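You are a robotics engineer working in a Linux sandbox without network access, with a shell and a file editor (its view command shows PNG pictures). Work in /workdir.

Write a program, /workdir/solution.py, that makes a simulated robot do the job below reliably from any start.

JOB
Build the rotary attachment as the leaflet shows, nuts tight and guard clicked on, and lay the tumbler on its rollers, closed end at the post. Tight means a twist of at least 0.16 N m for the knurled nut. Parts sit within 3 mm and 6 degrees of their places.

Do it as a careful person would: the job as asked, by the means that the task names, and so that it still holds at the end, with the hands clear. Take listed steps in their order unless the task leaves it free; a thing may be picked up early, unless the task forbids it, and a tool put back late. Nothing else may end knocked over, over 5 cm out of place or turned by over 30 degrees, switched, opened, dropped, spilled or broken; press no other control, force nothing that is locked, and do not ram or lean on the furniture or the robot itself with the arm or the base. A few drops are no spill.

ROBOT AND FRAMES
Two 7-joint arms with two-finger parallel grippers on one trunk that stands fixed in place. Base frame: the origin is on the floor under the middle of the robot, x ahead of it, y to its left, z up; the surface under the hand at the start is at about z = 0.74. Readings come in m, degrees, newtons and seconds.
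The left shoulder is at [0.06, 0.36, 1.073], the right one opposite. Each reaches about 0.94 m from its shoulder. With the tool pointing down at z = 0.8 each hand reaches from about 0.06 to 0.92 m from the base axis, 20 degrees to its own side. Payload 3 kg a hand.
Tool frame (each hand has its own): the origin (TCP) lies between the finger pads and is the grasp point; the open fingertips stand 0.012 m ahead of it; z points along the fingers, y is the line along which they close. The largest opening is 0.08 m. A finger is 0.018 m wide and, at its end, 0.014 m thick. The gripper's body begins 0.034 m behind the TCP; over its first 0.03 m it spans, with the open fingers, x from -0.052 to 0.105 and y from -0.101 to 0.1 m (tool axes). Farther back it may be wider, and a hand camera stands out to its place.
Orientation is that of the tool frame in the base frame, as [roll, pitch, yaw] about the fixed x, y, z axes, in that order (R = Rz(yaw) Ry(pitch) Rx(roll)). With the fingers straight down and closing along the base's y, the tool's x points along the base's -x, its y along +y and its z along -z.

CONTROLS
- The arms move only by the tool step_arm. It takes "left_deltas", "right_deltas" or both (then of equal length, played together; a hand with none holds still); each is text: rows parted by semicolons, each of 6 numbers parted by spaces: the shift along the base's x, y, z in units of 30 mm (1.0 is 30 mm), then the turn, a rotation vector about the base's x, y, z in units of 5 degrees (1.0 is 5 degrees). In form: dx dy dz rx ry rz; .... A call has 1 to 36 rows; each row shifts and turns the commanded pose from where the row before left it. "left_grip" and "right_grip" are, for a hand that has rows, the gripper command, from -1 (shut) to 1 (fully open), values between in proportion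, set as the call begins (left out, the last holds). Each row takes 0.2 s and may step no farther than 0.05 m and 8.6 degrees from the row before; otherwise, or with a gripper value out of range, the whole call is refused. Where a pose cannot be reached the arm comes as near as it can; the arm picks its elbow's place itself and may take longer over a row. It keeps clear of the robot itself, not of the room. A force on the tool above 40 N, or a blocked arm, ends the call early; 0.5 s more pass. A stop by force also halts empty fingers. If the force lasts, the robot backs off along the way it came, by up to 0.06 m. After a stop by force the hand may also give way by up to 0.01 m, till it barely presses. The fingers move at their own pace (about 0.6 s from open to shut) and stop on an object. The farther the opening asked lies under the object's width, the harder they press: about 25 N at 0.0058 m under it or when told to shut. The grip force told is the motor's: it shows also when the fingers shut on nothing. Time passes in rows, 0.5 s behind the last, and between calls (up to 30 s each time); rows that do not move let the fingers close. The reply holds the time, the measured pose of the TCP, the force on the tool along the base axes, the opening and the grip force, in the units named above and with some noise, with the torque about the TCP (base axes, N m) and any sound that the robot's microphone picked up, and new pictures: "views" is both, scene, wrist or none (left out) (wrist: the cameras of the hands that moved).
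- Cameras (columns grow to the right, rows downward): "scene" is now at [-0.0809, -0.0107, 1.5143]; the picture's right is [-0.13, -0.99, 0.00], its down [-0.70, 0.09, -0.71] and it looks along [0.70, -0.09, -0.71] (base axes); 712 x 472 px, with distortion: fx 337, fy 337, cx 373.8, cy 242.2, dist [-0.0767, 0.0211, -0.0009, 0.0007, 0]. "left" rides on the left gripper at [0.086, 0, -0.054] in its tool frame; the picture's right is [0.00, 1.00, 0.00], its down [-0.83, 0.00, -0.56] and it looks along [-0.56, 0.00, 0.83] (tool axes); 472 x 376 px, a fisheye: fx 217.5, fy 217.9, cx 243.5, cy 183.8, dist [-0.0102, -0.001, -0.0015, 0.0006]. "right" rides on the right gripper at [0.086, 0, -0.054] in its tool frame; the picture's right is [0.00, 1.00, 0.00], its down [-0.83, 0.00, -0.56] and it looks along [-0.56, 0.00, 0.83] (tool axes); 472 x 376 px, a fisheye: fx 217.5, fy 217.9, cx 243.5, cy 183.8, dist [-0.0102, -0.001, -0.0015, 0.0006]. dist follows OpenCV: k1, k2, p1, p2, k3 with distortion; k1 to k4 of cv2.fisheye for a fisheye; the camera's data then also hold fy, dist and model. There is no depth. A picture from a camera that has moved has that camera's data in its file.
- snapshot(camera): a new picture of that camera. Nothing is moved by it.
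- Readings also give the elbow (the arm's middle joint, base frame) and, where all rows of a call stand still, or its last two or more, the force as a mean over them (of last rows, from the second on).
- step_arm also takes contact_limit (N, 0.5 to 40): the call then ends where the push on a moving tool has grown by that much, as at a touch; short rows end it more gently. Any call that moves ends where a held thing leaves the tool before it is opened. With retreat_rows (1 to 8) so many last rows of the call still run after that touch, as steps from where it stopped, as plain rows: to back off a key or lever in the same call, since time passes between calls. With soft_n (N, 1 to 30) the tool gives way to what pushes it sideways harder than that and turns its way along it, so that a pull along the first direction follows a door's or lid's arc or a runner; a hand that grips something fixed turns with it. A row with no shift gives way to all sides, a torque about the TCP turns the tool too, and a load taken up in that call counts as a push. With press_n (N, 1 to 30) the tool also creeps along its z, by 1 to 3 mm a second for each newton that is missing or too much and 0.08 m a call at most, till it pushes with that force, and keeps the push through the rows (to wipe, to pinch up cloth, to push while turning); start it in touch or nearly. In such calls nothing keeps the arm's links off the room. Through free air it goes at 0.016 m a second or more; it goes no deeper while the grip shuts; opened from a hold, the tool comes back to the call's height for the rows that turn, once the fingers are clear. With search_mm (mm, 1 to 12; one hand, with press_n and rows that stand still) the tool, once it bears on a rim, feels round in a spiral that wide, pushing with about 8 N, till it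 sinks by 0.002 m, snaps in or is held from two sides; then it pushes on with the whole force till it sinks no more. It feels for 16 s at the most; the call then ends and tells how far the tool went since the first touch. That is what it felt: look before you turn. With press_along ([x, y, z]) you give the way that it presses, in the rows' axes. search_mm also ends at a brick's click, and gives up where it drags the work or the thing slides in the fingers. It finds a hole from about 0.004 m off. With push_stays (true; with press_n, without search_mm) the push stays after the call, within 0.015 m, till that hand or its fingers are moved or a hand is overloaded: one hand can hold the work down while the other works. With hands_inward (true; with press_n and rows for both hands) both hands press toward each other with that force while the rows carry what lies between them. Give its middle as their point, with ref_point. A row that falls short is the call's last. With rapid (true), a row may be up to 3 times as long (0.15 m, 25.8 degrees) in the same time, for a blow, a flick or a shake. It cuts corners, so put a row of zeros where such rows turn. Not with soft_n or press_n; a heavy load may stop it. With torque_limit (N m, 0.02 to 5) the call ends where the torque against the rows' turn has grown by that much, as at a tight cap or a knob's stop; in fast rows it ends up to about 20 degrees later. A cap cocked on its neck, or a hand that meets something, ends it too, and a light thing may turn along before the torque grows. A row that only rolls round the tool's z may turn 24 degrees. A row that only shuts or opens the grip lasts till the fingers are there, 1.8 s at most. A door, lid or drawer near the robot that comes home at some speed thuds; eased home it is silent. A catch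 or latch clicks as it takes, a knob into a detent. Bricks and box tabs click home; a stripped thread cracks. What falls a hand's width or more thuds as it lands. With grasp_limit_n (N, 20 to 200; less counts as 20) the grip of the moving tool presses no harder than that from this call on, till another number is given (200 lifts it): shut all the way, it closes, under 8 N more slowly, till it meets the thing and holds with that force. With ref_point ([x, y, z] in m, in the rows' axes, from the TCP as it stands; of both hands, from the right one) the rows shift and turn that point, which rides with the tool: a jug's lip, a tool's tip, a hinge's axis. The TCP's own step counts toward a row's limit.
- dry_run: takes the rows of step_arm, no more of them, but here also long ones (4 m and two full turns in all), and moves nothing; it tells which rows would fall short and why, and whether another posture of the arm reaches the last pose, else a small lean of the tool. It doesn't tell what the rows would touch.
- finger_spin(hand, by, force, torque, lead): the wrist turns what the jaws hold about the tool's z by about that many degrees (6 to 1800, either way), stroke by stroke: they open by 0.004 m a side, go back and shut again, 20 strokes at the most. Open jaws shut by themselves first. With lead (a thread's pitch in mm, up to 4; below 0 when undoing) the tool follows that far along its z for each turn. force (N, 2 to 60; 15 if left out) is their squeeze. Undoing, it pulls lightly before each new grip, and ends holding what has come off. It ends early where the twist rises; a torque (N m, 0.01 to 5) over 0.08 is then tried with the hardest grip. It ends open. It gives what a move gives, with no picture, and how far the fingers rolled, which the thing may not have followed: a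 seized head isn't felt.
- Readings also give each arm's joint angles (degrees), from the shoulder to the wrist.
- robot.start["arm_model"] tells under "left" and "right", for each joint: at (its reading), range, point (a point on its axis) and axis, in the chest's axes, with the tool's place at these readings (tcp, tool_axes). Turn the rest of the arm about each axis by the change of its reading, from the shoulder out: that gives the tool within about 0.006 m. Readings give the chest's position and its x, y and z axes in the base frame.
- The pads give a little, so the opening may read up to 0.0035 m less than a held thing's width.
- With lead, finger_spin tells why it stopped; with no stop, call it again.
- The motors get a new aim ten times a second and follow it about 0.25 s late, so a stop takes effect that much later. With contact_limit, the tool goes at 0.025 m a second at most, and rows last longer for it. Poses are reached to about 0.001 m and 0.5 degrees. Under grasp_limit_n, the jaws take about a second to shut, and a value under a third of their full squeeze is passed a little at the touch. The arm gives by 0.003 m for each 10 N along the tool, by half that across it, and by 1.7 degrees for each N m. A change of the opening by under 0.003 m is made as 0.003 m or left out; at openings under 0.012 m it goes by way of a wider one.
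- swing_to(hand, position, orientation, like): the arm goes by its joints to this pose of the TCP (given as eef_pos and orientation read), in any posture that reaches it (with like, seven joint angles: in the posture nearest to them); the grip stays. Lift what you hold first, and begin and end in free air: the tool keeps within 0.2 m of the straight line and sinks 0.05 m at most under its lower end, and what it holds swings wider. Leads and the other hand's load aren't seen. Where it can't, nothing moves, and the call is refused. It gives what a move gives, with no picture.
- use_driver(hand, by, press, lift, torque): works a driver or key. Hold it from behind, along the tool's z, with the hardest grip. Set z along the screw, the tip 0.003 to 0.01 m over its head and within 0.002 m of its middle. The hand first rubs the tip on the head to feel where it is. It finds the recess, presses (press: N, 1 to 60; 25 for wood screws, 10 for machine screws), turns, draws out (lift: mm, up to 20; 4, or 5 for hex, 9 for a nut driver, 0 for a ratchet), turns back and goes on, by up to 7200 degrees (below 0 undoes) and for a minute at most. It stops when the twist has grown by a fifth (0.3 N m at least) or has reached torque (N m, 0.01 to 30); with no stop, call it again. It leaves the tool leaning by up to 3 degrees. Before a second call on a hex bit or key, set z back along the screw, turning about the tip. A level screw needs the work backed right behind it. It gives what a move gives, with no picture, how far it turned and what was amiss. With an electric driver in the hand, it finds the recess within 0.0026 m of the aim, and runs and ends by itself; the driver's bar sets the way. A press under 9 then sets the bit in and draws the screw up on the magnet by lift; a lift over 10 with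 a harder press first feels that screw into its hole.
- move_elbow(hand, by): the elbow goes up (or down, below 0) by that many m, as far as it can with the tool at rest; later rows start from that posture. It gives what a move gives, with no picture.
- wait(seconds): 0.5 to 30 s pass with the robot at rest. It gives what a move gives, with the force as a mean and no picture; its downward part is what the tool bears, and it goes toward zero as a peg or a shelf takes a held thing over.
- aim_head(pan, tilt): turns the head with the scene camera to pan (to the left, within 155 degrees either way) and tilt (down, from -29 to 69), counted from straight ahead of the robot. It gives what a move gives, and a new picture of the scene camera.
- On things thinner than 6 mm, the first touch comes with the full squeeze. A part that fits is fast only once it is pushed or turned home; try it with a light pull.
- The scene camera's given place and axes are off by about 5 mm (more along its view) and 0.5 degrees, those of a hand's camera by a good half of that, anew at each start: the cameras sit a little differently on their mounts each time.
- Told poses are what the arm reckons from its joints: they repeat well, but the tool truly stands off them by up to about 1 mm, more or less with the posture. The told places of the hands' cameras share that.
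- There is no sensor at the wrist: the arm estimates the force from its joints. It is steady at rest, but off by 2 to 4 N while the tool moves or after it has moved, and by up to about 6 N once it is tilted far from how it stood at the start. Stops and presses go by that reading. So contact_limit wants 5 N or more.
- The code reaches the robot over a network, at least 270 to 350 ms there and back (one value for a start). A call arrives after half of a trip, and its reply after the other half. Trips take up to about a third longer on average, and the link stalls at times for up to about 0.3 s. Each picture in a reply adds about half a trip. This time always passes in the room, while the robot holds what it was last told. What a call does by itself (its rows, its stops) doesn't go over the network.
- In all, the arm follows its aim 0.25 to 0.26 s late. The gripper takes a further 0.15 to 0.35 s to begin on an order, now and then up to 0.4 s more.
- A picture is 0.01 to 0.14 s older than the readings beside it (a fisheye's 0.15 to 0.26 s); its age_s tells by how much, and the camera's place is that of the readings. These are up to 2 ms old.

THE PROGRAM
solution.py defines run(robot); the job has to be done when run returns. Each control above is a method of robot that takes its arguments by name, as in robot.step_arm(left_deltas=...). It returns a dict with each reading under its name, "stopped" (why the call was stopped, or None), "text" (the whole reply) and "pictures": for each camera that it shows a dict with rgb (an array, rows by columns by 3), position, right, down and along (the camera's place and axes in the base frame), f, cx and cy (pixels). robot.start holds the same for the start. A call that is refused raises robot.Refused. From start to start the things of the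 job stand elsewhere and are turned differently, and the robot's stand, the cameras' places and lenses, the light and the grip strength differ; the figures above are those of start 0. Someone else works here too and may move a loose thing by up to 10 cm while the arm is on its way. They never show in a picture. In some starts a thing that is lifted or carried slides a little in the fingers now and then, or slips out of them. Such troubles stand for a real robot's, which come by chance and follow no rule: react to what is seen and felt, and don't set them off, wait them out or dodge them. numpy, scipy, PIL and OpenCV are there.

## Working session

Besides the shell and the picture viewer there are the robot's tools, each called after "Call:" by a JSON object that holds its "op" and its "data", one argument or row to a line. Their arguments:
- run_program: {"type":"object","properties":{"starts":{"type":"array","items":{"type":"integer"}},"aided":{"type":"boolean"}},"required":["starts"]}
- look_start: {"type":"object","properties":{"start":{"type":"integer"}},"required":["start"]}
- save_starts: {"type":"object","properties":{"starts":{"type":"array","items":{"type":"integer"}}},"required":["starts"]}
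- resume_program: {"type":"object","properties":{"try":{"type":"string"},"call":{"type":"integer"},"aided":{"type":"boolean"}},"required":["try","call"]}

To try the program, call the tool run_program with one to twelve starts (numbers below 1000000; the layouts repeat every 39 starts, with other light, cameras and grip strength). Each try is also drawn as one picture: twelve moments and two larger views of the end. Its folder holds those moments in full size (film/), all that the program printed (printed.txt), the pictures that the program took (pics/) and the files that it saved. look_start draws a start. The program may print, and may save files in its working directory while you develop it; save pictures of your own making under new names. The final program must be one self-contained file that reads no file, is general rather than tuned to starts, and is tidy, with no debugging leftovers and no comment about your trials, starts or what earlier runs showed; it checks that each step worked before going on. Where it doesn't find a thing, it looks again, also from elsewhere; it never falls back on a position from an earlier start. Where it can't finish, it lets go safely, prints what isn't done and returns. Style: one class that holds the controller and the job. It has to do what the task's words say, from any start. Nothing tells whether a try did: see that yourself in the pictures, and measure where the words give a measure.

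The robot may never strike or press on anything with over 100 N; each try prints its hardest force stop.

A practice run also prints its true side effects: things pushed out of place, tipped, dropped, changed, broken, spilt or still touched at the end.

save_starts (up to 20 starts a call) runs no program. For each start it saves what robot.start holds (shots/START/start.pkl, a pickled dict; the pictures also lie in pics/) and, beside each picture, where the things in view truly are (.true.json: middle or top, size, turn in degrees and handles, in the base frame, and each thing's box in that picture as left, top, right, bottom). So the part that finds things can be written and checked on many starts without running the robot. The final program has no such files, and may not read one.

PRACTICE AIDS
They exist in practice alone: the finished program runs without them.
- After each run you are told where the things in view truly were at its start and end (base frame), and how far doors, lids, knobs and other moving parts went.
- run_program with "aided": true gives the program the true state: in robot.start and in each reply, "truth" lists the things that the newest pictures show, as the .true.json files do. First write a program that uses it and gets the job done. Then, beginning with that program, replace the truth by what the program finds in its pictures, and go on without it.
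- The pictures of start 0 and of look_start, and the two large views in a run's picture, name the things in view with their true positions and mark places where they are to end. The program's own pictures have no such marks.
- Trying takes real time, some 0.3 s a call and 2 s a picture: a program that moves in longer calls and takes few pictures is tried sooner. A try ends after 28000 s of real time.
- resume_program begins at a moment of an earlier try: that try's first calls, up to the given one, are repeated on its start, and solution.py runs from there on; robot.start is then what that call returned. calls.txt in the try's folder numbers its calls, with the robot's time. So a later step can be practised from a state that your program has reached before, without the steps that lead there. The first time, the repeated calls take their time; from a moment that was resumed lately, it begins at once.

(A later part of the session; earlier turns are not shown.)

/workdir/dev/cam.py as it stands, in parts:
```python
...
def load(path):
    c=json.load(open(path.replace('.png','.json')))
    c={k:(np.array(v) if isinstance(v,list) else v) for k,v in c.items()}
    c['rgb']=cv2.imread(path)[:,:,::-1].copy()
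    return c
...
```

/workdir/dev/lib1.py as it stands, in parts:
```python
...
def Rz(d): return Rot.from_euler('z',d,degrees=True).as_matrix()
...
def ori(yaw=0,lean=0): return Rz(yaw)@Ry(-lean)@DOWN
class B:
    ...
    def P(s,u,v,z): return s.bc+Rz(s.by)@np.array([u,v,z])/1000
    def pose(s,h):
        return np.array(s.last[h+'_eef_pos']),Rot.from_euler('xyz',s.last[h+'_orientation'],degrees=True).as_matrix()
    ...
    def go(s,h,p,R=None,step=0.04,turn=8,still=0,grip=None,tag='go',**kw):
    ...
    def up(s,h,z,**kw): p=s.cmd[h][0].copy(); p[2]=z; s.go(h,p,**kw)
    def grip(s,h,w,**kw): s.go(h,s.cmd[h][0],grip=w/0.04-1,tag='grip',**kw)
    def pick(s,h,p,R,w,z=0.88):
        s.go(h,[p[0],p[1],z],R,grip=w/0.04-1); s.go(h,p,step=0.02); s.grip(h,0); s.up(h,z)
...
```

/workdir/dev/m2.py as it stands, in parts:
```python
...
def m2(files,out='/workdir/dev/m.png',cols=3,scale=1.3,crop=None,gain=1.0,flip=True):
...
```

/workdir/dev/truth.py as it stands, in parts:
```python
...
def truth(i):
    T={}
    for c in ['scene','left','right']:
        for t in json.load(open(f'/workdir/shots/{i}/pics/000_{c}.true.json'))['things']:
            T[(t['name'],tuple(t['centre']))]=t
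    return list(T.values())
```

```bash
cd /workdir && cat dev/t2.py dev/t3.py dev/lib1.py dev/m2.py dev/truth.py; cat solution.py | sed -n 1,200p | tail -60
```

```text
from meas import *
import pickle
d='/workdir/runs/005_start0/pics/'
V={os.path.basename(f)[:3]+f.split('_')[-1][0]:loadv(f) for f in sorted(glob.glob(d+'*t.png'))}
def vs(s): return [V[k] for k in s.split()]
par=dict(bx=756.7,by=-30.2,byaw=-86.3,tz=740,th=10,bl=280,bw=120)
for h in ('left','right'):
    for i in range(6): par[h+str(i)]=0
def mk0(p): return [box('blue',(-p['bl']/2,p['bl']/2),(-p['bw']/2,p['bw']/2),(0,p['th']))],flat(p['bx'],p['by'],p['tz'],p['byaw'])
bv=vs('010l 011l 012l 014l 015l 017l 018l 049r 051r 052r 053r 055r 056r 057r 059r 064r 066r')
bundle([(bv,mk0,None)],par,fixed=('bl','bw','tz'),pitch=0.004)
par.update(mu=-113,mv=29,md=5,mh=19,gu=-79.5,gv=49,gd=4,gh=19,u1=-53.5,u2=118,lv=35,sv=13,ld=4,sd=4,lh=54,sh=19,td=5,tD=6,t0=52,t1=73,pu=90,pd=6,ph=28)
def mk(p):
    s,T=mk0(p); z=p['th']
    for k in (1,-1):
        s+=[rod('steel',p['md'],p['mu'],k*p['mv'],(z,p['mh'])),rod('steel',p['gd'],p['gu'],k*p['gv'],(z,p['gh']))]
        for u in (p['u1'],p['u2']): s+=[rod('steel',p['ld'],u,k*p['lv'],(z,p['lh'])),rod('steel',p['sd'],u,k*p['sv'],(z,p['sh']))]
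    for u in (p['u1'],p['u2']): s+=[rod('steel',p['td'],u,0,(z,p['t0'])),rod('steel',p['tD'],u,0,(p['t0'],p['t1']))]
    s.append(rod('steel',p['pd'],p['pu'],0,(z,p['ph'])))
    return s,T
bundle([(bv,mk,None)],par,fixed=('bl','bw','tz'),Ks=(3,2,2,1.5,1.5),pitch=0.002)
pickle.dump(par,open('par1.pkl','wb'))
pose=mk(par)[1]
for v in V.values(): v.pose=v.told@twist(np.array([par[v.cam+str(i)] for i in range(6)])*1e-3)
tile([ortho(V['014l'],pose,(par['u1'],45,0),-Y,Z,90,80,0.13,5),ortho(V['012l'],pose,(-125,-29,0),X,Z,85,80,0.13,5),ortho(V['052r'],pose,(70,0,0),X,Z,70,80,0.13,5)],cols=3)
from meas import *
import pickle
d='/workdir/runs/005_start0/pics/'
V={os.path.basename(f)[:3]+f.split('_')[-1][0]:loadv(f) for f in sorted(glob.glob(d+'*t.png'))}
def vs(s): return [V[k] for k in s.split()]
par=pickle.load(open('par1.pkl','rb'))
cam={k:v for k,v in par.items() if k[:-1] in('left','right')}
for v in V.values(): v.pose=v.told@twist(np.array([par[v.cam+str(i)] for i in range(6)])*1e-3)
def fit(views,mk,fixed=(),Ks=(5,3,2,1.5,1.5),**p):
    p.update(cam); bundle([(vs(views),mk,None)],p,fixed=tuple(cam)+tuple(fixed),Ks=Ks); return p
def sym(a): return (-a/2,a/2)
def block(p):
    s=[box('brass',sym(p['w']),sym(p['l']),(0,p['sz']))]
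    for k in (1,-1): s+=[box('brass',sym(p['w']),sorted((k*p['sw']/2,k*p['l']/2)),(p['sz'],p['h'])),rod('hole',p['hd'],0,k*p['hv'],(p['h'],p['h']+0.05))]
    return s,flat(p['x'],p['y'],740,p['yaw'])
def motor(p):
    s=[box('alu',sym(p['fw']),sym(p['fl']),(0,p['fh'])),box('black',sym(p['cw']),sym(p['bl']),(p['fh'],p['h']))]
    for k in (1,-1): s+=[box('alu',sorted((k*p['cw']/2,k*p['w']/2)),sym(p['l']),(p['fh'],p['h'])),rod('hole',p['hd'],0,k*p['hv'],(p['fh'],p['fh']+0.05))]
    s+=[rod('white',p['gd'],(p['g0'],p['g1']),0,p['gz']),rod('steel',5,(p['w']/2,p['g0']),0,p['gz']),box('label',sym(p['lw']),sym(p['ll']),(p['h'],p['h']+0.1))]
    return s,flat(p['x'],p['y'],740,p['yaw'])
def bar(p):
    s=[box('red',sym(p['w']),sym(p['l']),(0,p['h'])),rod('hole',p['cd'],0,0,(p['h'],p['h']+.05))]
    for k in (1,-1): s+=[rod('hole',p['hd'],0,k*p['hv'],(p['h'],p['h']+0.05))]
    return s,flat(p['x'],p['y'],p['z'],p['yaw'])
def guard(p):
    s=[box('yellow',sym(p['w']),sym(p['l']),(p['z0'],p['h']))]
    for k in (1,-1): s+=[box('yellow',sym(p['w']),sorted((k*p['li']/2,k*p['l']/2)),(0,p['z0']))]
    return s,flat(p['x'],p['y'],740,p['yaw'])
def roller(p):
    s=[rod('black',p['d'],(p['r0'],p['r1']),0,0),rod('steel',p['sd'],(p['g1'],p['r0']),0,0),rod('steel',p['sd'],(p['r1'],p['e']),0,0),rod('white',p['gd'],(p['g0'],p['g1']),0,0)]
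    return s,flat(682,p['y'],p['z'],p['yaw'])
def post(p):
    return [rod('white',p['d'],0,0,(0,p['c0'])),rod('green',p['cd'],0,0,(p['c0'],p['h']))],flat(p['x'],p['y'],745,0)
def nut(p):
    return [rod('black',p['d'],0,0,(p['z0'],p['h'])),rod('hole',6,0,0,(p['h'],p['h']+.05))],flat(p['x'],p['y'],745,0)
def tumbler(p):
    return [rod('steel',p['d'],0,0,(0,p['h']))],flat(p['x'],p['y'],740,0)
def tray(p):
    s=[box('white',sym(p['w']),sym(p['l']),(0,p['h']))]
    return s,flat(p['x'],p['y'],740,p['yaw'])
if __name__=='__main__':
    ims=[]
    def show(mk,p,keys,sc=4):
        for k in keys.split(): ims.append(draw(V[k],*mk(p),scale=sc))
    p=fit('018l 020l 021l 023l 036l 037l 012l',block,x=656,y=171,yaw=151,w=16,l=34,h=35,sz=26,sw=9,hd=6,hv=11.2); show(block,p,'020l 023l',5)
    B=block(p)[1]
    p=fit('026l 027l 029l 030l 031l 011l 018l',motor,x=760-11*.33,y=247+11*.945,yaw=-71,fw=38,fl=72,fh=4,cw=24,bl=42,h=46,w=38,l=42,hd=6,hv=29,gd=18,g0=29,g1=39,gz=25,lw=20,ll=14); show(motor,p,'026l 029l 031l',3)
    M=motor(p)[1]
    p=fit('018l 034l 036l 037l 023l 014l',bar,x=595,y=100,z=753,yaw=-90,w=16,l=86,h=10,cd=7,hd=6,hv=35.5); show(bar,p,'034l 037l',3)
    p=fit('064r 065r 066r 057r 056r 068r 059r',guard,x=633,y=-196,yaw=31,w=19,l=112,h=54,z0=46,li=88); show(guard,p,'065r',2)
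    p=fit('068r 069r 070r 072r 073r 065r',roller,y=-359,z=763,yaw=0,d=24,r0=-68,r1=90,sd=8,g0=-108,g1=-98,gd=30,e=108,Ks=(8,5,3,2,1.5)); show(roller,p,'072r',2)
    p=fit('056r 057r 059r 062r 064r 065r 066r',post,x=595,y=-110,d=13,cd=14,c0=80,h=96); show(post,p,'057r',3)
    p=fit('057r 059r 060r 061r 062r 056r',nut,x=554,y=-23,d=23,z0=5,h=15); show(nut,p,'060r',6)
    p=fit('051r 052r 066r 074r 073r',tumbler,x=739,y=-234,d=56,h=112); show(tumbler,p,'074r',3)
    p=fit('056r 057r 059r 062r 060r',tray,x=595,y=-5,yaw=0,w=94,l=270,h=5,Ks=(10,8,5,3,2))
    tile([cv2.resize(i,None,fx=min(1,480/max(i.shape)),fy=min(1,480/max(i.shape))) for i in ims],cols=4)
    tile([ortho(V['020l'],B,(8,-22,-2),Y,Z,44,42,0.08,5),ortho(V['070r'],flat(682,-359,763,0),(-115,0,-25),X,Z,70,45,0.1,5),ortho(V['057r'],flat(532,-92,751,0),(-20,20,0),-Y,X,40,40,0.1,5)],'m1.png',cols=3)
import numpy as np, cv2, math
from scipy.spatial.transform import Rotation as Rot
DOWN=np.array([[-1.,0,0],[0,1,0],[0,0,-1]])
def Rz(d): return Rot.from_euler('z',d,degrees=True).as_matrix()
def Ry(d): return Rot.from_euler('y',d,degrees=True).as_matrix()
def Rx(d): return Rot.from_euler('x',d,degrees=True).as_matrix()
def ori(yaw=0,lean=0): return Rz(yaw)@Ry(-lean)@DOWN
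class B:
    def __init__(s,robot):
        s.r=robot; s.last=robot.start; s.cmd={h:s.pose(h) for h in('left','right')}
        s.bc=np.array([.7564,-.0305,.74]); s.by=-86.32
    def P(s,u,v,z): return s.bc+Rz(s.by)@np.array([u,v,z])/1000
    def pose(s,h):
        return np.array(s.last[h+'_eef_pos']),Rot.from_euler('xyz',s.last[h+'_orientation'],degrees=True).as_matrix()
    def rep(s,h,tag,p=None):
        q,Q=s.pose(h); L=s.last
        print(h[0],tag,np.round(q*1000,1),'err',None if p is None else np.round((q-p)*1000,1),'F',L[h+'_contact_force'],'w',L[h+'_width'],'g',L[h+'_gripper_force'],'t',L['clock'],'STOP '+L['stopped'] if L['stopped'] else '',[l for l in L['text'].split('\n') if not l.startswith(('clock','left_','right_','chest','head','left joints','right joints'))] or '')
    def go(s,h,p,R=None,step=0.04,turn=8,still=0,grip=None,tag='go',**kw):
        p0,R0=s.cmd[h]; p=np.asarray(p,float)
        if R is None: R=R0
        d=p-p0; w=Rot.from_matrix(R@R0.T).as_rotvec(degrees=True)
        n=max(1,math.ceil(np.linalg.norm(d)/step),math.ceil(np.linalg.norm(w)/turn))
        rows=[np.r_[d/n/0.03,w/n/5]]*n+[np.zeros(6)]*still
        if grip is not None: kw[h+'_grip']=grip
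        while rows:
            part,rows=rows[:36],rows[36:]
            s.last=s.r.step_arm(**{h+'_deltas':';'.join(' '.join('%.4f'%v for v in r) for r in part)},**kw)
            if s.last['stopped']: break
        q,Q=s.pose(h)
        s.cmd[h]=(q,Q) if s.last['stopped'] or np.linalg.norm(q-p)>0.006 or 'press_n' in kw else (p,R)
        s.rep(h,tag,p)
    def up(s,h,z,**kw): p=s.cmd[h][0].copy(); p[2]=z; s.go(h,p,**kw)
    def grip(s,h,w,**kw): s.go(h,s.cmd[h][0],grip=w/0.04-1,tag='grip',**kw)
    def pick(s,h,p,R,w,z=0.88):
        s.go(h,[p[0],p[1],z],R,grip=w/0.04-1); s.go(h,p,step=0.02); s.grip(h,0); s.up(h,z)
    def put(s,h,p,R,dz,w,z=0.88,lim=8):
        s.go(h,[p[0],p[1],z],R); s.go(h,p+[0,0,dz],step=0.02,still=1,views='wrist',tag='hover')
        s.go(h,p-[0,0,0.002],step=0.004,contact_limit=lim,tag='insert')
        s.grip(h,w); s.up(h,z)
import sys, cv2, numpy as np, glob, os
def m2(files,out='/workdir/dev/m.png',cols=3,scale=1.3,crop=None,gain=1.0,flip=True):
    ims=[]
    for f in files:
        im=cv2.imread(f)
        if flip and 'scene' not in f and 'film' not in f: im=im[::-1,::-1]
        if crop: im=im[crop[1]:crop[3],crop[0]:crop[2]]
        im=np.clip(255*(im/255.)**(1/gain),0,255).astype(np.uint8)
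        im=cv2.resize(im,None,fx=scale,fy=scale,interpolation=cv2.INTER_CUBIC)
        cv2.putText(im,os.path.basename(f),(3,14),0,0.5,(0,255,255),1)
        ims.append(im)
    tile(ims,out,cols)
def tile(ims,out='/workdir/dev/m.png',cols=3):
    h=max(i.shape[0] for i in ims); w=max(i.shape[1] for i in ims)
    rows=(len(ims)+cols-1)//cols
    M=np.zeros((rows*h,cols*w,3),np.uint8)
    for k,i in enumerate(ims):
        M[(k//cols)*h:(k//cols)*h+i.shape[0],(k%cols)*w:(k%cols)*w+i.shape[1]]=i
    cv2.imwrite(out,M)
import json,glob
def truth(i):
    T={}
    for c in ['scene','left','right']:
        for t in json.load(open(f'/workdir/shots/{i}/pics/000_{c}.true.json'))['things']:
            T[(t['name'],tuple(t['centre']))]=t
    return list(T.values())
    def go(s,h,p,R=None,step=0.04,turn=8,still=0,grip=None,tag='go',**kw):
        p0,R0=s.cmd[h]; p=np.asarray(p,float)
        if R is None: R=R0
        d=p-p0; w=Rot.from_matrix(R@R0.T).as_rotvec(degrees=True)
        n=max(1,math.ceil(np.linalg.norm(d)/step),math.ceil(np.linalg.norm(w)/turn))
        rows=[np.r_[d/n/0.03,w/n/5]]*n+[np.zeros(6)]*still
        if grip is not None: kw[h+'_grip']=grip
        while rows:
            part,rows=rows[:36],rows[36:]
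            s.last=s.r.step_arm(**{h+'_deltas':';'.join(' '.join('%.4f'%v for v in r) for r in part)},**kw)
            if s.last['stopped']: break
        q,Q=s.pose(h)
        s.cmd[h]=(q,Q) if s.last['stopped'] or np.linalg.norm(q-p)>0.006 or 'press_n' in kw else (p,R)
        s.rep(h,tag,p)
    def up(s,h,z,**kw): p=s.cmd[h][0].copy(); p[2]=z; s.go(h,p,**kw)
    def grip(s,h,w,**kw): s.go(h,s.cmd[h][0],grip=w/0.04-1,tag='grip',**kw)
    def pick(s,h,p,R,w,z=0.88):
        s.go(h,[p[0],p[1],z],R,grip=w/0.04-1); s.go(h,p,step=0.02); s.grip(h,0); s.up(h,z)
    def put(s,h,p,R,dz,w,z=0.88,lim=8):
        s.go(h,[p[0],p[1],z],R); s.go(h,p+[0,0,dz],step=0.02,still=1,views='wrist',tag='hover')
        s.go(h,p-[0,0,0.002],step=0.004,contact_limit=lim,tag='insert')
        s.grip(h,w); s.up(h,z)
def raw(b,h,rows,tag,grip=None,**kw):
    if grip is not None: kw[h+'_grip']=grip/0.04-1
    t=b.last['clock']
    b.last=L=b.r.step_arm(**{h+'_deltas':';'.join(' '.join('%.4f'%v for v in r) for r in rows)},**kw)
    q,Q=b.pose(h); yaw=np.degrees(np.arctan2(-Q[0,1],Q[1,1]))
    print(tag,np.round(q*1000,1),'yaw %.1f'%yaw,'F',L[h+'_contact_force'],'T',L[h+'_wrist_torque'],'w',L[h+'_width'],'g',L[h+'_gripper_force'],'dt %.1f'%(L['clock']-t),(L['stopped'] or '')[:90])
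    b.cmd[h]=(q,Q); return yaw
def run(robot):
    b=B(robot); y0=b.by+90; Z=[0]*6
    b.go('right',[.55,-.4,1.0],ori(0))
    h='left'
    b.pick(h,[.5545,-.023,.760],ori(0),.045,.9)
    p=b.P(-54,0,88); b.go(h,[p[0],p[1],.9],ori(90)); b.go(h,p+[0,0,.006],step=.02)
    b.go(h,p-[0,0,.012],step=.003,contact_limit=6,tag='touch')
    for k in range(5):
        raw(b,h,[Z]+[[0,0,-.0021,0,0,-4.5]]*12,'turn',grip=.0185,torque_limit=0.25)
        raw(b,h,[Z]+[[0,0,0,0,0,4.5]]*12,'back',grip=.031)
    c=b.cmd[h][0]
    b.go(h,c,ori(30)); b.go(h,c+[0,0,.001],ori(30,20),views='wrist')
    for k in range(11):
        y=raw(b,h,[Z]+[[0,0,-.0007,0,0,-1.6]]*12,'lturn',grip=.0185,torque_limit=0.3)
        st=b.last['stopped']
        n=max(1,math.ceil((30-y)/24)); raw(b,h,[Z]+[[0,0,0,0,0,(30-y)/5/n]]*n+[Z],'lback',grip=.031,rapid=True)
        if st and k>5: break
    raw(b,h,[Z],'shut',grip=0.0185,views='wrist')
    for k in range(6): raw(b,h,[[0,0,0,0,0,-0.3]]*2,'slow')
    raw(b,h,[Z],'open',grip=0.035)
    b.up(h,.95)
    # guard
    g=np.array([.6338,-.1962,.801])+Rz(31.4)@np.array([0,.030,0])
    b.go(h,[g[0],g[1],.95],ori(-58.6)); b.pick(h,g,ori(-58.6),.04,.95)
    p=b.P(-80,30,75); b.go(h,[p[0],p[1],.95],ori(y0)); b.go(h,p+[0,0,.016],step=.03,still=1,views='wrist')
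    for k in range(7): raw(b,h,[[0,0,-.1,0,0,0]],'gdown'); print('   ',[l for l in b.last['text'].split('\n') if 'sound' in l or 'click' in l])
    b.grip(h,.03); b.up(h,.84); b.grip(h,0); b.go(h,b.P(-80,0,86),ori(y0-90))
    for k in range(6): raw(b,h,[[0,0,-.085,0,0,0]],'gpress'); print('   ',[l for l in b.last['text'].split('\n') if 'sound' in l or 'click' in l],[k for k in b.last if not k.startswith(('left','right'))])
    b.up(h,.9,views='wrist',grip=1); b.go(h,[.55,.35,1.0],ori(0))
    h='right'
    b.pick(h,[.595,-.11,.837],ori(0),.04,.95); b.put(h,b.P(90.3,0,14+92),ori(y0),.03,.035,.95)
```

View /workdir/start0/pics/000_scene.png

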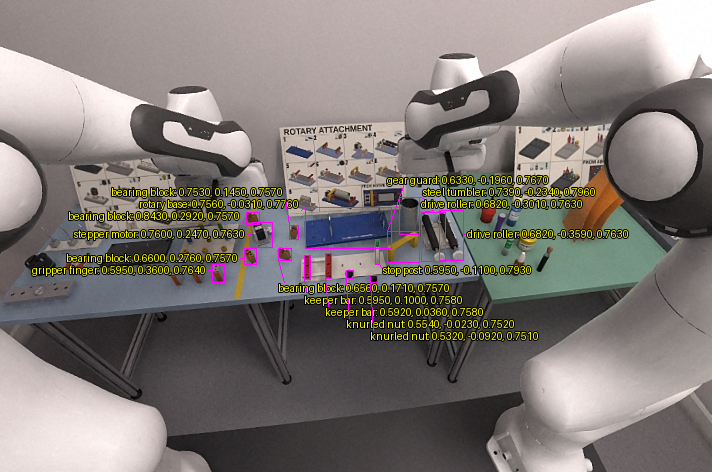

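```bash
cd /workdir && ls runs/009_start1/pics runs/005_start0/pics | tr '\n' ' '; python -c "
import pickle
s=pickle.load(open('shots/0/start.pkl','rb'))
for k,v in s.items():
    if k=='pictures':
        for c,p in v.items(): print(c,{a:(b if a!='rgb' else b.shape) for a,b in p.items()})
    else: print(k,':',v)
"
```

```text
runs/005_start0/pics: 000_left.json 000_left.png 000_right.json 000_right.png 000_scene.json 000_scene.png 002_left.json 002_left.png 003_left.json 003_left.png 005_left.json 005_left.png 006_left.json 006_left.png 007_left.json 007_left.png 008_left.json 008_left.png 010_left.json 010_left.png 011_left.json 011_left.png 012_left.json 012_left.png 014_left.json 014_left.png 015_left.json 015_left.png 017_left.json 017_left.png 018_left.json 018_left.png 020_left.json 020_left.png 021_left.json 021_left.png 023_left.json 023_left.png 026_left.json 026_left.png 027_left.json 027_left.png 029_left.json 029_left.png 030_left.json 030_left.png 031_left.json 031_left.png 034_left.json 034_left.png 036_left.json 036_left.png 037_left.json 037_left.png 041_right.json 041_right.png 043_right.json 043_right.png 044_right.json 044_right.png 045_right.json 045_right.png 047_right.json 047_right.png 048_right.json 048_right.png 049_right.json 049_right.png 051_right.json 051_right.png 052_right.json 052_right.png 053_right.json 053_right.png 055_right.json 055_right.png 056_right.json 056_right.png 057_right.json 057_right.png 059_right.json 059_right.png 060_right.json 060_right.png 061_right.json 061_right.png 062_right.json 062_right.png 064_right.json 064_right.png 065_right.json 065_right.png 066_right.json 066_right.png 068_right.json 068_right.png 069_right.json 069_right.png 070_right.json 070_right.png 072_right.json 072_right.png 073_right.json 073_right.png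 074_right.json 074_right.png  runs/009_start1/pics: 000_left.json 000_left.png 000_right.json 000_right.png 000_scene.json 000_scene.png 001_left.json 001_left.png 001_right.json 001_right.png 001_scene.json 001_scene.png 002_left.json 002_left.png 002_right.json 002_right.png 003_left.json 003_left.png 003_right.json 003_right.png 005_left.json 005_left.png 005_right.json 005_right.png 006_right.json 006_right.png 008_right.json 008_right.png stopped : None
text : clock: 0.0
left_eef_pos: [0.6, 0.2556, 1.0035]
left_orientation: [-180.0, 0.2, -179.7]
left_contact_force: [0.0, 0.0, 0.0]
left_wrist_torque: [0.0, 0.0, 0.0]
left_width: 0.0799
left_gripper_force: 0.1
left_joint angles: [6.2, 4.7, 4.8, 123.3, -0.6, 51.9, 11.6]
left_elbow: [0.166, 0.3411, 1.3812]
right_eef_pos: [0.5762, -0.2534, 1.0477]
right_orientation: [180.0, 0.0, -180.0]
right_contact_force: [0.0, 0.0, 0.0]
right_wrist_torque: [0.0, 0.0, 0.0]
right_width: 0.0799
right_gripper_force: 0.1
right_joint angles: [5.5, -2.1, 6.1, 124.7, 0.3, 57.4, 11.5]
right_elbow: [0.129, -0.3439, 1.3919]
chest position: [-0.0001, -0.0001, 1.0729]
chest axes: [[1.0, 0.0, 0.0], [0.0, 1.0, 0.0], [0.0, 0.0, 1.0]]
head pan, tilt: [-7.3, 45.1]
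clock : 0.0
left_eef_pos : [0.6, 0.2556, 1.0035]
left_orientation : [-180.0, 0.2, -179.7]
left_contact_force : [0.0, 0.0, 0.0]
left_wrist_torque : [0.0, 0.0, 0.0]
left_width : 0.0799
left_gripper_force : 0.1
left_joint angles : [6.2, 4.7, 4.8, 123.3, -0.6, 51.9, 11.6]
left_elbow : [0.166, 0.3411, 1.3812]
right_eef_pos : [0.5762, -0.2534, 1.0477]
right_orientation : [180.0, 0.0, -180.0]
right_contact_force : [0.0, 0.0, 0.0]
right_wrist_torque : [0.0, 0.0, 0.0]
right_width : 0.0799
right_gripper_force : 0.1
right_joint angles : [5.5, -2.1, 6.1, 124.7, 0.3, 57.4, 11.5]
right_elbow : [0.129, -0.3439, 1.3919]
chest position : [-0.0001, -0.0001, 1.0729]
chest axes : [[1.0, 0.0, 0.0], [0.0, 1.0, 0.0], [0.0, 0.0, 1.0]]
head pan, tilt : [-7.3, 45.1]
scene {'position': array([-0.0809, -0.0107,  1.5143]), 'right': array([-0.1266, -0.9919,  0.    ]), 'down': array([-0.7029,  0.0897, -0.7056]), 'along': array([ 0.6999, -0.0894, -0.7086]), 'f': 337.0, 'cx': 373.8, 'cy': 242.2, 'fy': 337.0, 'dist': array([-0.0767,  0.0211, -0.0009,  0.0007,  0.    ]), 'model': 'radial', 'age_s': 0.013, 'rgb': (472, 712, 3)}
right {'position': array([ 0.4903, -0.2529,  1.1022]), 'right': array([ 6.e-04,  1.e+00, -2.e-04]), 'down': array([ 8.267e-01, -3.000e-04,  5.626e-01]), 'along': array([ 5.626e-01, -5.000e-04, -8.267e-01]), 'f': 217.5, 'cx': 243.5, 'cy': 183.8, 'fy': 217.9, 'dist': array([-0.0102, -0.001 , -0.0015,  0.0006]), 'model': 'fisheye', 'age_s': 0.203, 'rgb': (376, 472, 3)}
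left {'position': array([0.5129, 0.2563, 1.057 ]), 'right': array([-0.0033,  1.    ,  0.    ]), 'down': array([0.8255, 0.0027, 0.5644]), 'along': array([ 0.5644,  0.0019, -0.8255]), 'f': 217.5, 'cx': 243.5, 'cy': 183.8, 'fy': 217.9, 'dist': array([-0.0102, -0.001 , -0.0015,  0.0006]), 'model': 'fisheye', 'age_s': 0.224, 'rgb': (376, 472, 3)}
arm_model : {'left': {'at': [6.24, 4.66, 4.76, 123.29, -0.58, 51.91, 11.59], 'range': [[-164.0, 164.0], [-99.0, 99.0], [-164.0, 164.0], [6.0, 174.0], [-164.0, 164.0], [-33.0, 179.0], [-209.0, 119.0]], 'point': [[0.06, 0.36, 0.0], [0.06, 0.36, 0.0], [0.0855, 0.3572, 0.315], [0.1662, 0.3415, 0.3083], [0.5131, 0.273, 0.1373], [0.5131, 0.273, 0.1373], [0.5997, 0.2558, 0.0305]], 'axis': [[0.0, 0.0, -1.0], [0.1086, 0.9941, 0.0], [-0.0808, 0.0088, -0.9967], [0.1905, 0.9817, -0.0068], [-0.7734, 0.1544, 0.6148], [0.1966, 0.9805, 0.0012], [-0.0029, -0.0006, 1.0]], 'slides': [False, False, False, False, False, False, False], 'tcp': [0.6, 0.2558, -0.0695], 'tool_axes': [[-1.0, -0.0045, -0.0029], [-0.0045, 1.0, 0.0006], [0.0029, 0.0006, -1.0]]}, 'right': {'at': [5.5, -2.11, 6.14, 124.67, 0.26, 57.41, 11.48], 'range': [[-164.0, 164.0], [-99.0, 99.0], [-164.0, 164.0], [6.0, 174.0], [-164.0, 164.0], [-33.0, 179.0], [-209.0, 119.0]], 'point': [[0.06, -0.36, 0.0], [0.06, -0.36, 0.0], [0.0484, -0.3611, 0.3158], [0.1291, -0.3445, 0.3188], [0.4897, -0.2708, 0.1817], [0.4897, -0.2708, 0.1817], [0.576, -0.2533, 0.0747]], 'axis': [[0.0, 0.0, 1.0], [-0.0958, 0.9954, 0.0], [-0.0367, -0.0035, 0.9993], [-0.2016, 0.9795, -0.0039], [0.8259, 0.1678, -0.5382], [-0.1992, 0.98, -0.0001], [0.0005, 0.0, -1.0]], 'slides': [False, False, False, False, False, False, False], 'tcp': [0.5761, -0.2533, -0.0253], 'tool_axes': [[-1.0, -0.0002, -0.0005], [-0.0002, 1.0, 0.0], [0.0005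, 0.0, -1.0]]}}
```

```bash
cd /workdir/dev && cat ../runs/009_start1/calls.txt | cut -c1-200; python -c "
from m2 import *
d='/workdir/runs/009_start1/pics/'
m2([d+f for f in '001_left.png 002_left.png 003_left.png 005_left.png 001_right.png 002_right.png 003_right.png 005_right.png'.split()],cols=4,scale=1.0)
"
```

```text
1 2.5 s step_arm
2 5.0 s step_arm
3 8.2 s step_arm
4 11.1 s step_arm
5 14.2 s step_arm
6 16.4 s step_arm
```

View /workdir/dev/m.png

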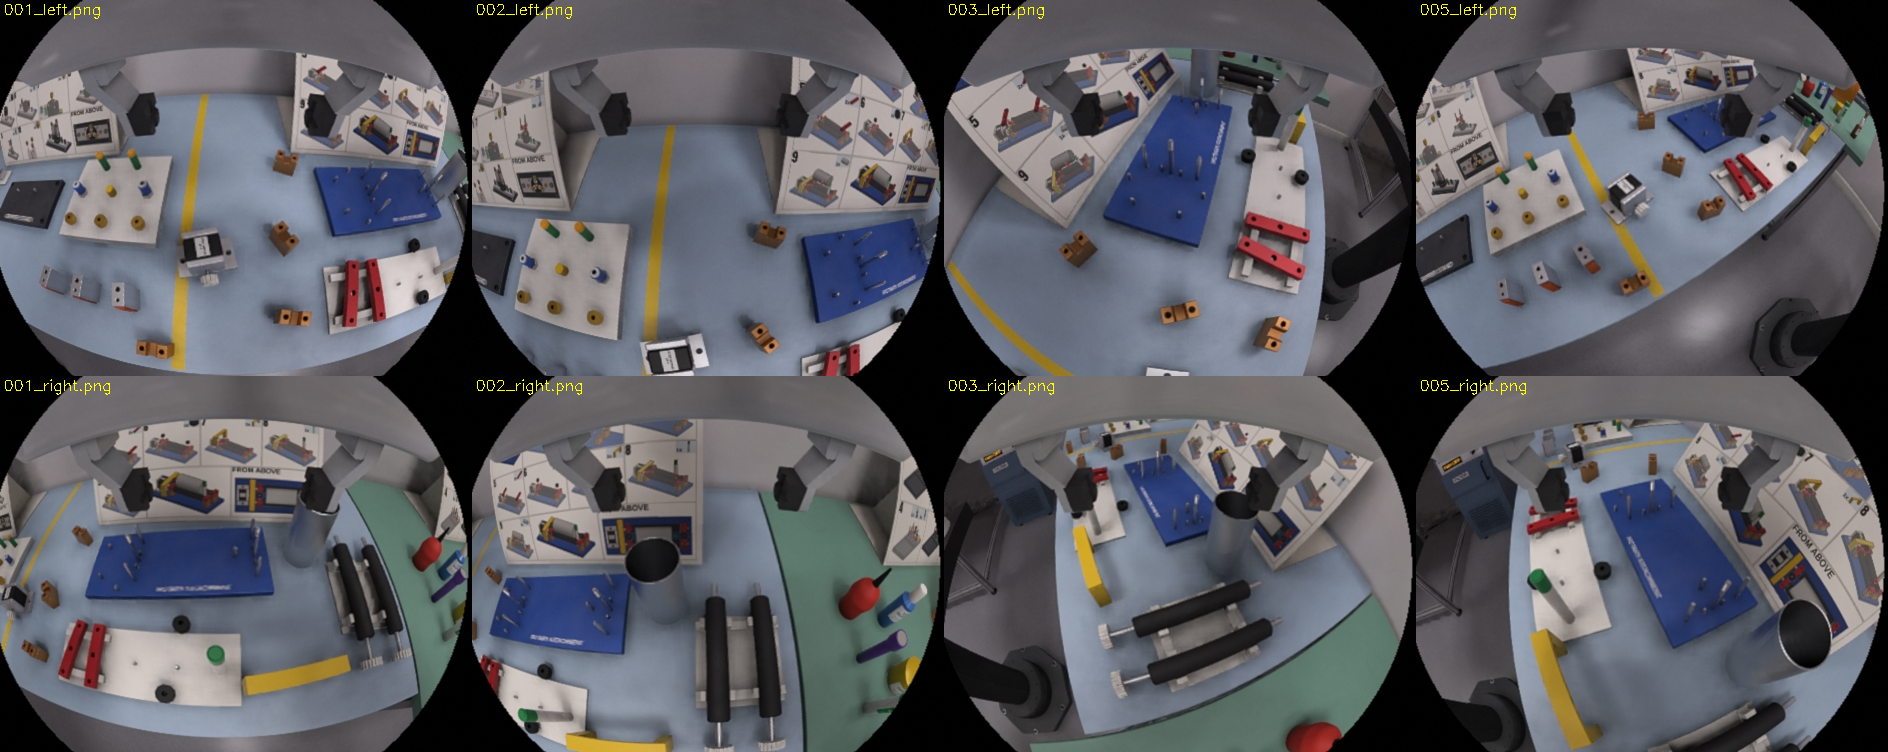

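```bash
cd /workdir
cp dev/lib1.py solution.py && cat >> solution.py <<'EOF'
def raw(b,h,rows,tag,grip=None,**kw):
    if grip is not None: kw[h+'_grip']=grip/0.04-1
    t=b.last['clock']
    b.last=L=b.r.step_arm(**{h+'_deltas':';'.join(' '.join('%.4f'%v for v in r) for r in rows)},**kw)
    q,Q=b.pose(h); yaw=np.degrees(np.arctan2(-Q[0,1],Q[1,1]))
    ex=[l for l in L['text'].split('\n') if not l.startswith(('clock','left_','right_','chest','head','left joints','right joints'))]
    print(tag,np.round(q*1000,1),'yaw %.1f'%yaw,'F',L[h+'_contact_force'],'T',L[h+'_wrist_torque'],'w',L[h+'_width'],'g',L[h+'_gripper_force'],'dt %.1f'%(L['clock']-t),(L['stopped'] or '')[:90],ex or '')
    b.cmd[h]=(q,Q); return yaw
def run(robot):
    b=B(robot); y0=b.by+90; Z=[0]*6
    b.go('right',[.55,-.4,1.0],ori(0))
    h='left'
    b.pick(h,[.5545,-.023,.760],ori(0),.045,.9)
    p=b.P(-54,0,88); b.go(h,[p[0],p[1],.9],ori(80)); b.go(h,p+[0,0,.006],step=.02)
    b.go(h,p-[0,0,.012],step=.003,contact_limit=6,tag='touch')
    for k in range(7):
        raw(b,h,[Z]+[[0,0,-.0021,0,0,-4.5]]*12+[Z]*3,'turn',grip=.0195)
        raw(b,h,[Z]*3,'open',grip=.031)
        raw(b,h,[[0,0,0,0,0,4.5]]*12,'back',grip=.031)
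    for k in range(12):
        raw(b,h,[Z]+[[0,0,-.0014,0,0,-1.5]]*3+[Z]*3,'fine',grip=.0195)
    raw(b,h,[Z]*3,'open',grip=.031)
    raw(b,h,[[0,0,0,0,0,4.5]]*11,'back',grip=.031,views='wrist')
    for g in (.0195,.018,.0165,0):
        raw(b,h,[Z]*3,'shut',grip=g)
        for k in range(6): raw(b,h,[[0,0,0,0,0,-0.5]]*2+[Z]*3,'slow')
        raw(b,h,[Z]*3,'open',grip=.031)
    raw(b,h,[Z]*3,'shut',grip=0)
    for k in range(6): raw(b,h,[[0,0,0,0,0,-1]]*3+[Z]*3,'more')
    raw(b,h,[Z]*3,'open',grip=.035,views='wrist')
    b.up(h,.95)
    g=np.array([.6338,-.1962,.801])+Rz(31.4)@np.array([0,-.030,0])
    b.go(h,[.6,.1,.95],ori(-60))
    b.go(h,[g[0],g[1],.95],ori(31.4-90)); b.pick(h,[g[0],g[1],.795],ori(31.4-90),.04,.95)
    p=b.P(-80,-30,69); b.go(h,[p[0],p[1],.95],ori(y0)); b.go(h,p+[0,0,.018],step=.03,still=1,views='wrist')
    for k in range(9): raw(b,h,[[0,0,-.0667,0,0,0]]+[Z]*2,'gdown')
    b.grip(h,.03); b.up(h,.85,views='wrist',still=1); b.grip(h,0); b.go(h,b.P(-80,0,88),ori(y0))
    for k in range(9): raw(b,h,[[0,0,-.06,0,0,0]]+[Z]*2,'gpress')
    b.up(h,.9,views='wrist',grip=1); b.go(h,[.55,.35,1.0],ori(0))
EOF
python - <<'EOF'
import sys; sys.path.insert(0,'/workdir/dev')
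from truth import *
for t in truth(0): print(t)
EOF
```

```text
{'name': 'rotary base', 'centre': [0.756, -0.031, 0.776], 'size': [0.28, 0.12, 0.073], 'yaw': -86.0, 'tilt': 0, 'foot_top_z': [0.74, 0.813], 'box': [285, 164, 405, 226]}
{'name': 'bearing block', 'centre': [0.753, 0.145, 0.757], 'size': [0.016, 0.034, 0.035], 'yaw': 77.0, 'tilt': 0, 'foot_top_z': [0.74, 0.775], 'box': [399, 184, 416, 204]}
{'name': 'bearing block', 'centre': [0.656, 0.171, 0.757], 'size': [0.016, 0.034, 0.035], 'yaw': 151.0, 'tilt': 0, 'foot_top_z': [0.74, 0.775], 'box': [419, 151, 437, 170]}
{'name': 'bearing block', 'centre': [0.66, 0.276, 0.757], 'size': [0.016, 0.034, 0.035], 'yaw': -53.0, 'tilt': 0, 'foot_top_z': [0.74, 0.775], 'box': [444, 154, 456, 174]}
{'name': 'bearing block', 'centre': [0.843, 0.292, 0.757], 'size': [0.016, 0.034, 0.035], 'yaw': -27.0, 'tilt': 0, 'foot_top_z': [0.74, 0.775], 'box': [421, 209, 434, 225]}
{'name': 'stepper motor', 'centre': [0.76, 0.247, 0.763], 'size': [0.06, 0.072, 0.046], 'yaw': -71.0, 'tilt': 0, 'foot_top_z': [0.74, 0.786], 'box': [422, 178, 445, 210]}
{'name': 'drive roller', 'centre': [0.682, -0.301, 0.763], 'size': [0.03, 0.03, 0.216], 'yaw': -90.0, 'tilt': 90, 'foot_top_z': [0.747, 0.779], 'box': [206, 105, 230, 213]}
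{'name': 'drive roller', 'centre': [0.682, -0.359, 0.763], 'size': [0.03, 0.03, 0.216], 'yaw': -90.0, 'tilt': 90, 'foot_top_z': [0.747, 0.779], 'box': [169, 106, 202, 212]}
{'name': 'keeper bar', 'centre': [0.595, 0.1, 0.758], 'size': [0.016, 0.086, 0.01], 'yaw': -90.0, 'tilt': 0, 'foot_top_z': [0.753, 0.763], 'box': [403, 109, 430, 155]}
{'name': 'keeper bar', 'centre': [0.592, 0.036, 0.758], 'size': [0.016, 0.086, 0.01], 'yaw': -92.0, 'tilt': 0, 'foot_top_z': [0.753, 0.763], 'box': [381, 102, 411, 152]}
{'name': 'stop post', 'centre': [0.595, -0.11, 0.793], 'size': [0.014, 0.014, 0.096], 'yaw': 0.0, 'tilt': 0, 'foot_top_z': [0.745, 0.841], 'box': [325, 116, 355, 146]}
{'name': 'steel tumbler', 'centre': [0.739, -0.234, 0.796], 'size': [0.056, 0.056, 0.112], 'yaw': -13.0, 'tilt': 0, 'foot_top_z': [0.74, 0.852], 'box': [241, 175, 276, 237]}
{'name': 'knurled nut', 'centre': [0.554, -0.023, 0.752], 'size': [0.023, 0.023, 0.015], 'yaw': -52.0, 'tilt': 0, 'foot_top_z': [0.745, 0.76], 'box': [368, 97, 384, 113]}
{'name': 'knurled nut', 'centre': [0.532, -0.092, 0.751], 'size': [0.023, 0.023, 0.015], 'yaw': -94.0, 'tilt': 90, 'foot_top_z': [0.737, 0.765], 'box': [336, 80, 353, 93]}
{'name': 'gear guard', 'centre': [0.633, -0.196, 0.767], 'size': [0.019, 0.112, 0.054], 'yaw': 31.0, 'tilt': 0, 'foot_top_z': [0.74, 0.794], 'box': [250, 116, 318, 170]}
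{'name': 'gripper finger', 'centre': [0.595, 0.36, 0.764], 'size': [0.03, 0.016, 0.048], 'yaw': 8.0, 'tilt': 0, 'foot_top_z': [0.74, 0.788], 'box': [464, 136, 482, 157]}
```

```bash
cd /workdir && sed -i 's/np.array(\[0,-.030,0\])/np.array([0,.030,0])/' solution.py && grep -n "030,0" solution.py
```

```text
71:    g=np.array([.6338,-.1962,.801])+Rz(31.4)@np.array([0,.030,0])
```

Call:
{"op": "run_program", "data": {
  "starts": [0]
}}

```text
start 0: the program ran to its end; ended at 253 s after 116 calls; force stops 0; side effects: none; picture: runs/011_start0/film.png
truly, at the start (base frame, m): rotary base middle [0.756, -0.031, 0.776], turned -86.0 degrees; bearing block middle [0.753, 0.145, 0.757], turned 77.0 degrees; bearing block middle [0.656, 0.171, 0.757], turned 151.0 degrees; bearing block middle [0.66, 0.276, 0.757], turned -53.0 degrees; bearing block middle [0.843, 0.292, 0.757], turned -27.0 degrees; stepper motor middle [0.76, 0.247, 0.763], turned -71.0 degrees; drive roller middle [0.682, -0.301, 0.763], turned -90.0 degrees; drive roller middle [0.682, -0.359, 0.763], turned -90.0 degrees; keeper bar middle [0.595, 0.1, 0.758], turned -90.0 degrees; keeper bar middle [0.592, 0.036, 0.758], turned -92.0 degrees; stop post middle [0.595, -0.11, 0.793], turned 0.0 degrees; steel tumbler middle [0.739, -0.234, 0.796], turned -13.0 degrees; knurled nut middle [0.554, -0.023, 0.752], turned -52.0 degrees; knurled nut middle [0.532, -0.092, 0.751], turned -94.0 degrees; gear guard middle [0.633, -0.196, 0.767], turned 31.0 degrees; gripper finger middle [0.595, 0.36, 0.764], turned 8.0 degrees
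truly, at the end (base frame, m): rotary base middle [0.755, -0.033, 0.776], turned -86.0 degrees; bearing block middle [0.753, 0.145, 0.757], turned 77.0 degrees; bearing block middle [0.656, 0.171, 0.757], turned 151.0 degrees; bearing block middle [0.66, 0.276, 0.757], turned -53.0 degrees; bearing block middle [0.843, 0.292, 0.757], turned -27.0 degrees; stepper motor middle [0.76, 0.247, 0.763], turned -71.0 degrees; drive roller middle [0.682, -0.301, 0.763], turned -90.0 degrees; drive roller middle [0.682, -0.359, 0.763], turned -90.0 degrees; keeper bar middle [0.595, 0.1, 0.758], turned -90.0 degrees; keeper bar middle [0.592, 0.036, 0.758], turned -92.0 degrees; stop post middle [0.595, -0.11, 0.793], turned 0.0 degrees; steel tumbler middle [0.739, -0.234, 0.796], turned -13.0 degrees; knurled nut middle [0.751, 0.021, 0.806], turned 29.0 degrees; knurled nut middle [0.532, -0.092, 0.751], turned -94.0 degrees; gear guard middle [0.749, 0.047, 0.782], turned 94.0 degrees; gripper finger middle [0.595, 0.36, 0.764], turned 8.0 degrees
o [721.6  47.4 950.3] err [ 0.3 -0.   0.3] F [1.8, 0.4, 1.0] w 0.0182 g 25.1 t 214.9  
l go [721.2  47.4 827.1] err [-0.1 -0.   0.1] F [-0.1, -0.1, 0.1] w 0.0178 g 25.2 t 216.9  
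gdown [721.4  47.6 825.1] yaw 3.5 F [-0.2, -0.6, 0.6] T [-0.02, 0.03, -0.07] w 0.0178 g 24.7 dt 1.7  
gdown [721.4  47.5 823.1] yaw 3.5 F [-0.8, -0.9, 0.5] T [-0.03, -0.02, -0.01] w 0.0178 g 24.8 dt 1.4  
gdown [721.4  47.4 821.6] yaw 3.5 F [-0.3, 0.2, 0.1] T [-0.07, -0.02, 0.0] w 0.0178 g 24.8 dt 1.5  
gdown [721.4  47.6 819. ] yaw 3.5 F [0.4, 0.8, -0.1] T [-0.08, -0.11, 0.09] w 0.0178 g 25.1 dt 1.4  
gdown [721.5  47.6 817.9] yaw 3.6 F [0.3, 1.0, 2.5] T [-0.05, -0.09, 0.17] w 0.0178 g 25.1 dt 1.5  
gdown [721.2  47.6 815.5] yaw 3.6 F [0.6, 0.5, -0.1] T [0.07, -0.06, 0.13] w 0.0178 g 24.9 dt 1.5  
gdown [721.1  47.4 812.5] yaw 3.6 F [0.8, -0.5, 0.1] T [0.1, -0.03, 0.03] w 0.0178 g 24.5 dt 1.4  
gdown [721.2  47.5 811.4] yaw 3.6 F [0.6, -0.9, -0.4] T [0.14, -0.05, 0.12] w 0.0178 g 25.2 dt 1.5  
gdown [721.3  47.5 810.1] yaw 3.6 F [0.7, -0.5, 2.2] T [0.17, -0.05, 0.11] w 0.0178 g 25.6 dt 1.5  
l grip [721.1  47.5 808.9] err [-0.2  0.  -1.2] F [1.6, -0.6, 0.2] w 0.03 g 0.0 t 231.5  
l go [721.1  46.8 849. ] err [-0.2 -0.7 -1. ] F [0.3, -1.4, 0.2] w 0.03 g 0.1 t 232.8  
l grip [721.1  46.8 848.8] err [-0.2 -0.7 -1.2] F [0.3, -1.4, 0.1] w 0.0 g 19.6 t 234.4  
l go [751.5  49.4 826.3] err [ 0.2  0.1 -1.7] F [0.7, -1.1, 0.4] w 0.0 g 19.4 t 235.6  
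gpress [751.5  49.2 825.8] yaw 4.1 F [0.4, -1.8, 0.5] T [0.06, -0.01, 0.15] w 0.0 g 19.9 dt 1.5  
gpress [751.5  49.4 823.8] yaw 4.1 F [1.1, -2.0, 0.7] T [0.14, 0.08, 0.11] w 0.0 g 19.7 dt 1.4  
gpress [751.5  49.2 821.8] yaw 4.1 F [0.4, -1.9, 0.5] T [0.13, 0.08, 0.1] w 0.0 g 19.5 dt 1.5  
gpress [751.5  49.3 821. ] yaw 4.1 F [0.3, -0.5, 3.3] T [0.06, 0.04, 0.14] w 0.0 g 20.0 dt 1.4  
gpress [751.8  49.2 821. ] yaw 4.1 F [-0.4, -0.3, 5.9] T [0.08, 0.08, 0.14] w 0.0 g 19.6 dt 1.5  
gpress [751.7  49.  820.9] yaw 4.1 F [-0.7, 0.4, 8.9] T [0.05, 0.12, 0.16] w 0.0 g 19.8 dt 1.4  
gpress [752.   48.8 820.9] yaw 4.1 F [-3.0, 0.8, 11.1] T [0.07, 0.1, 0.19] w 0.0 g 19.9 dt 1.5  
gpress [752.   48.6 820.8] yaw 4.2 F [-2.4, 1.2, 13.8] T [0.09, 0.12, 0.19] w 0.0 g 20.0 dt 1.5  
gpress [752.   48.4 820.8] yaw 4.2 F [-3.6, 1.7, 17.1] T [0.12, 0.17, 0.19] w 0.0 g 19.5 dt 1.5  
l go [751.3  48.7 890. ] err [ -0.7   0.3 -10. ] F [0.0, -0.1, 1.7] w 0.0799 g 0.1 t 250.2  
l go [550.6 349.8 999.4] err [ 0.6 -0.2 -0.6] F [1.4, -0.3, 0.3] w 0.0799 g 0.0 t 253.2
```

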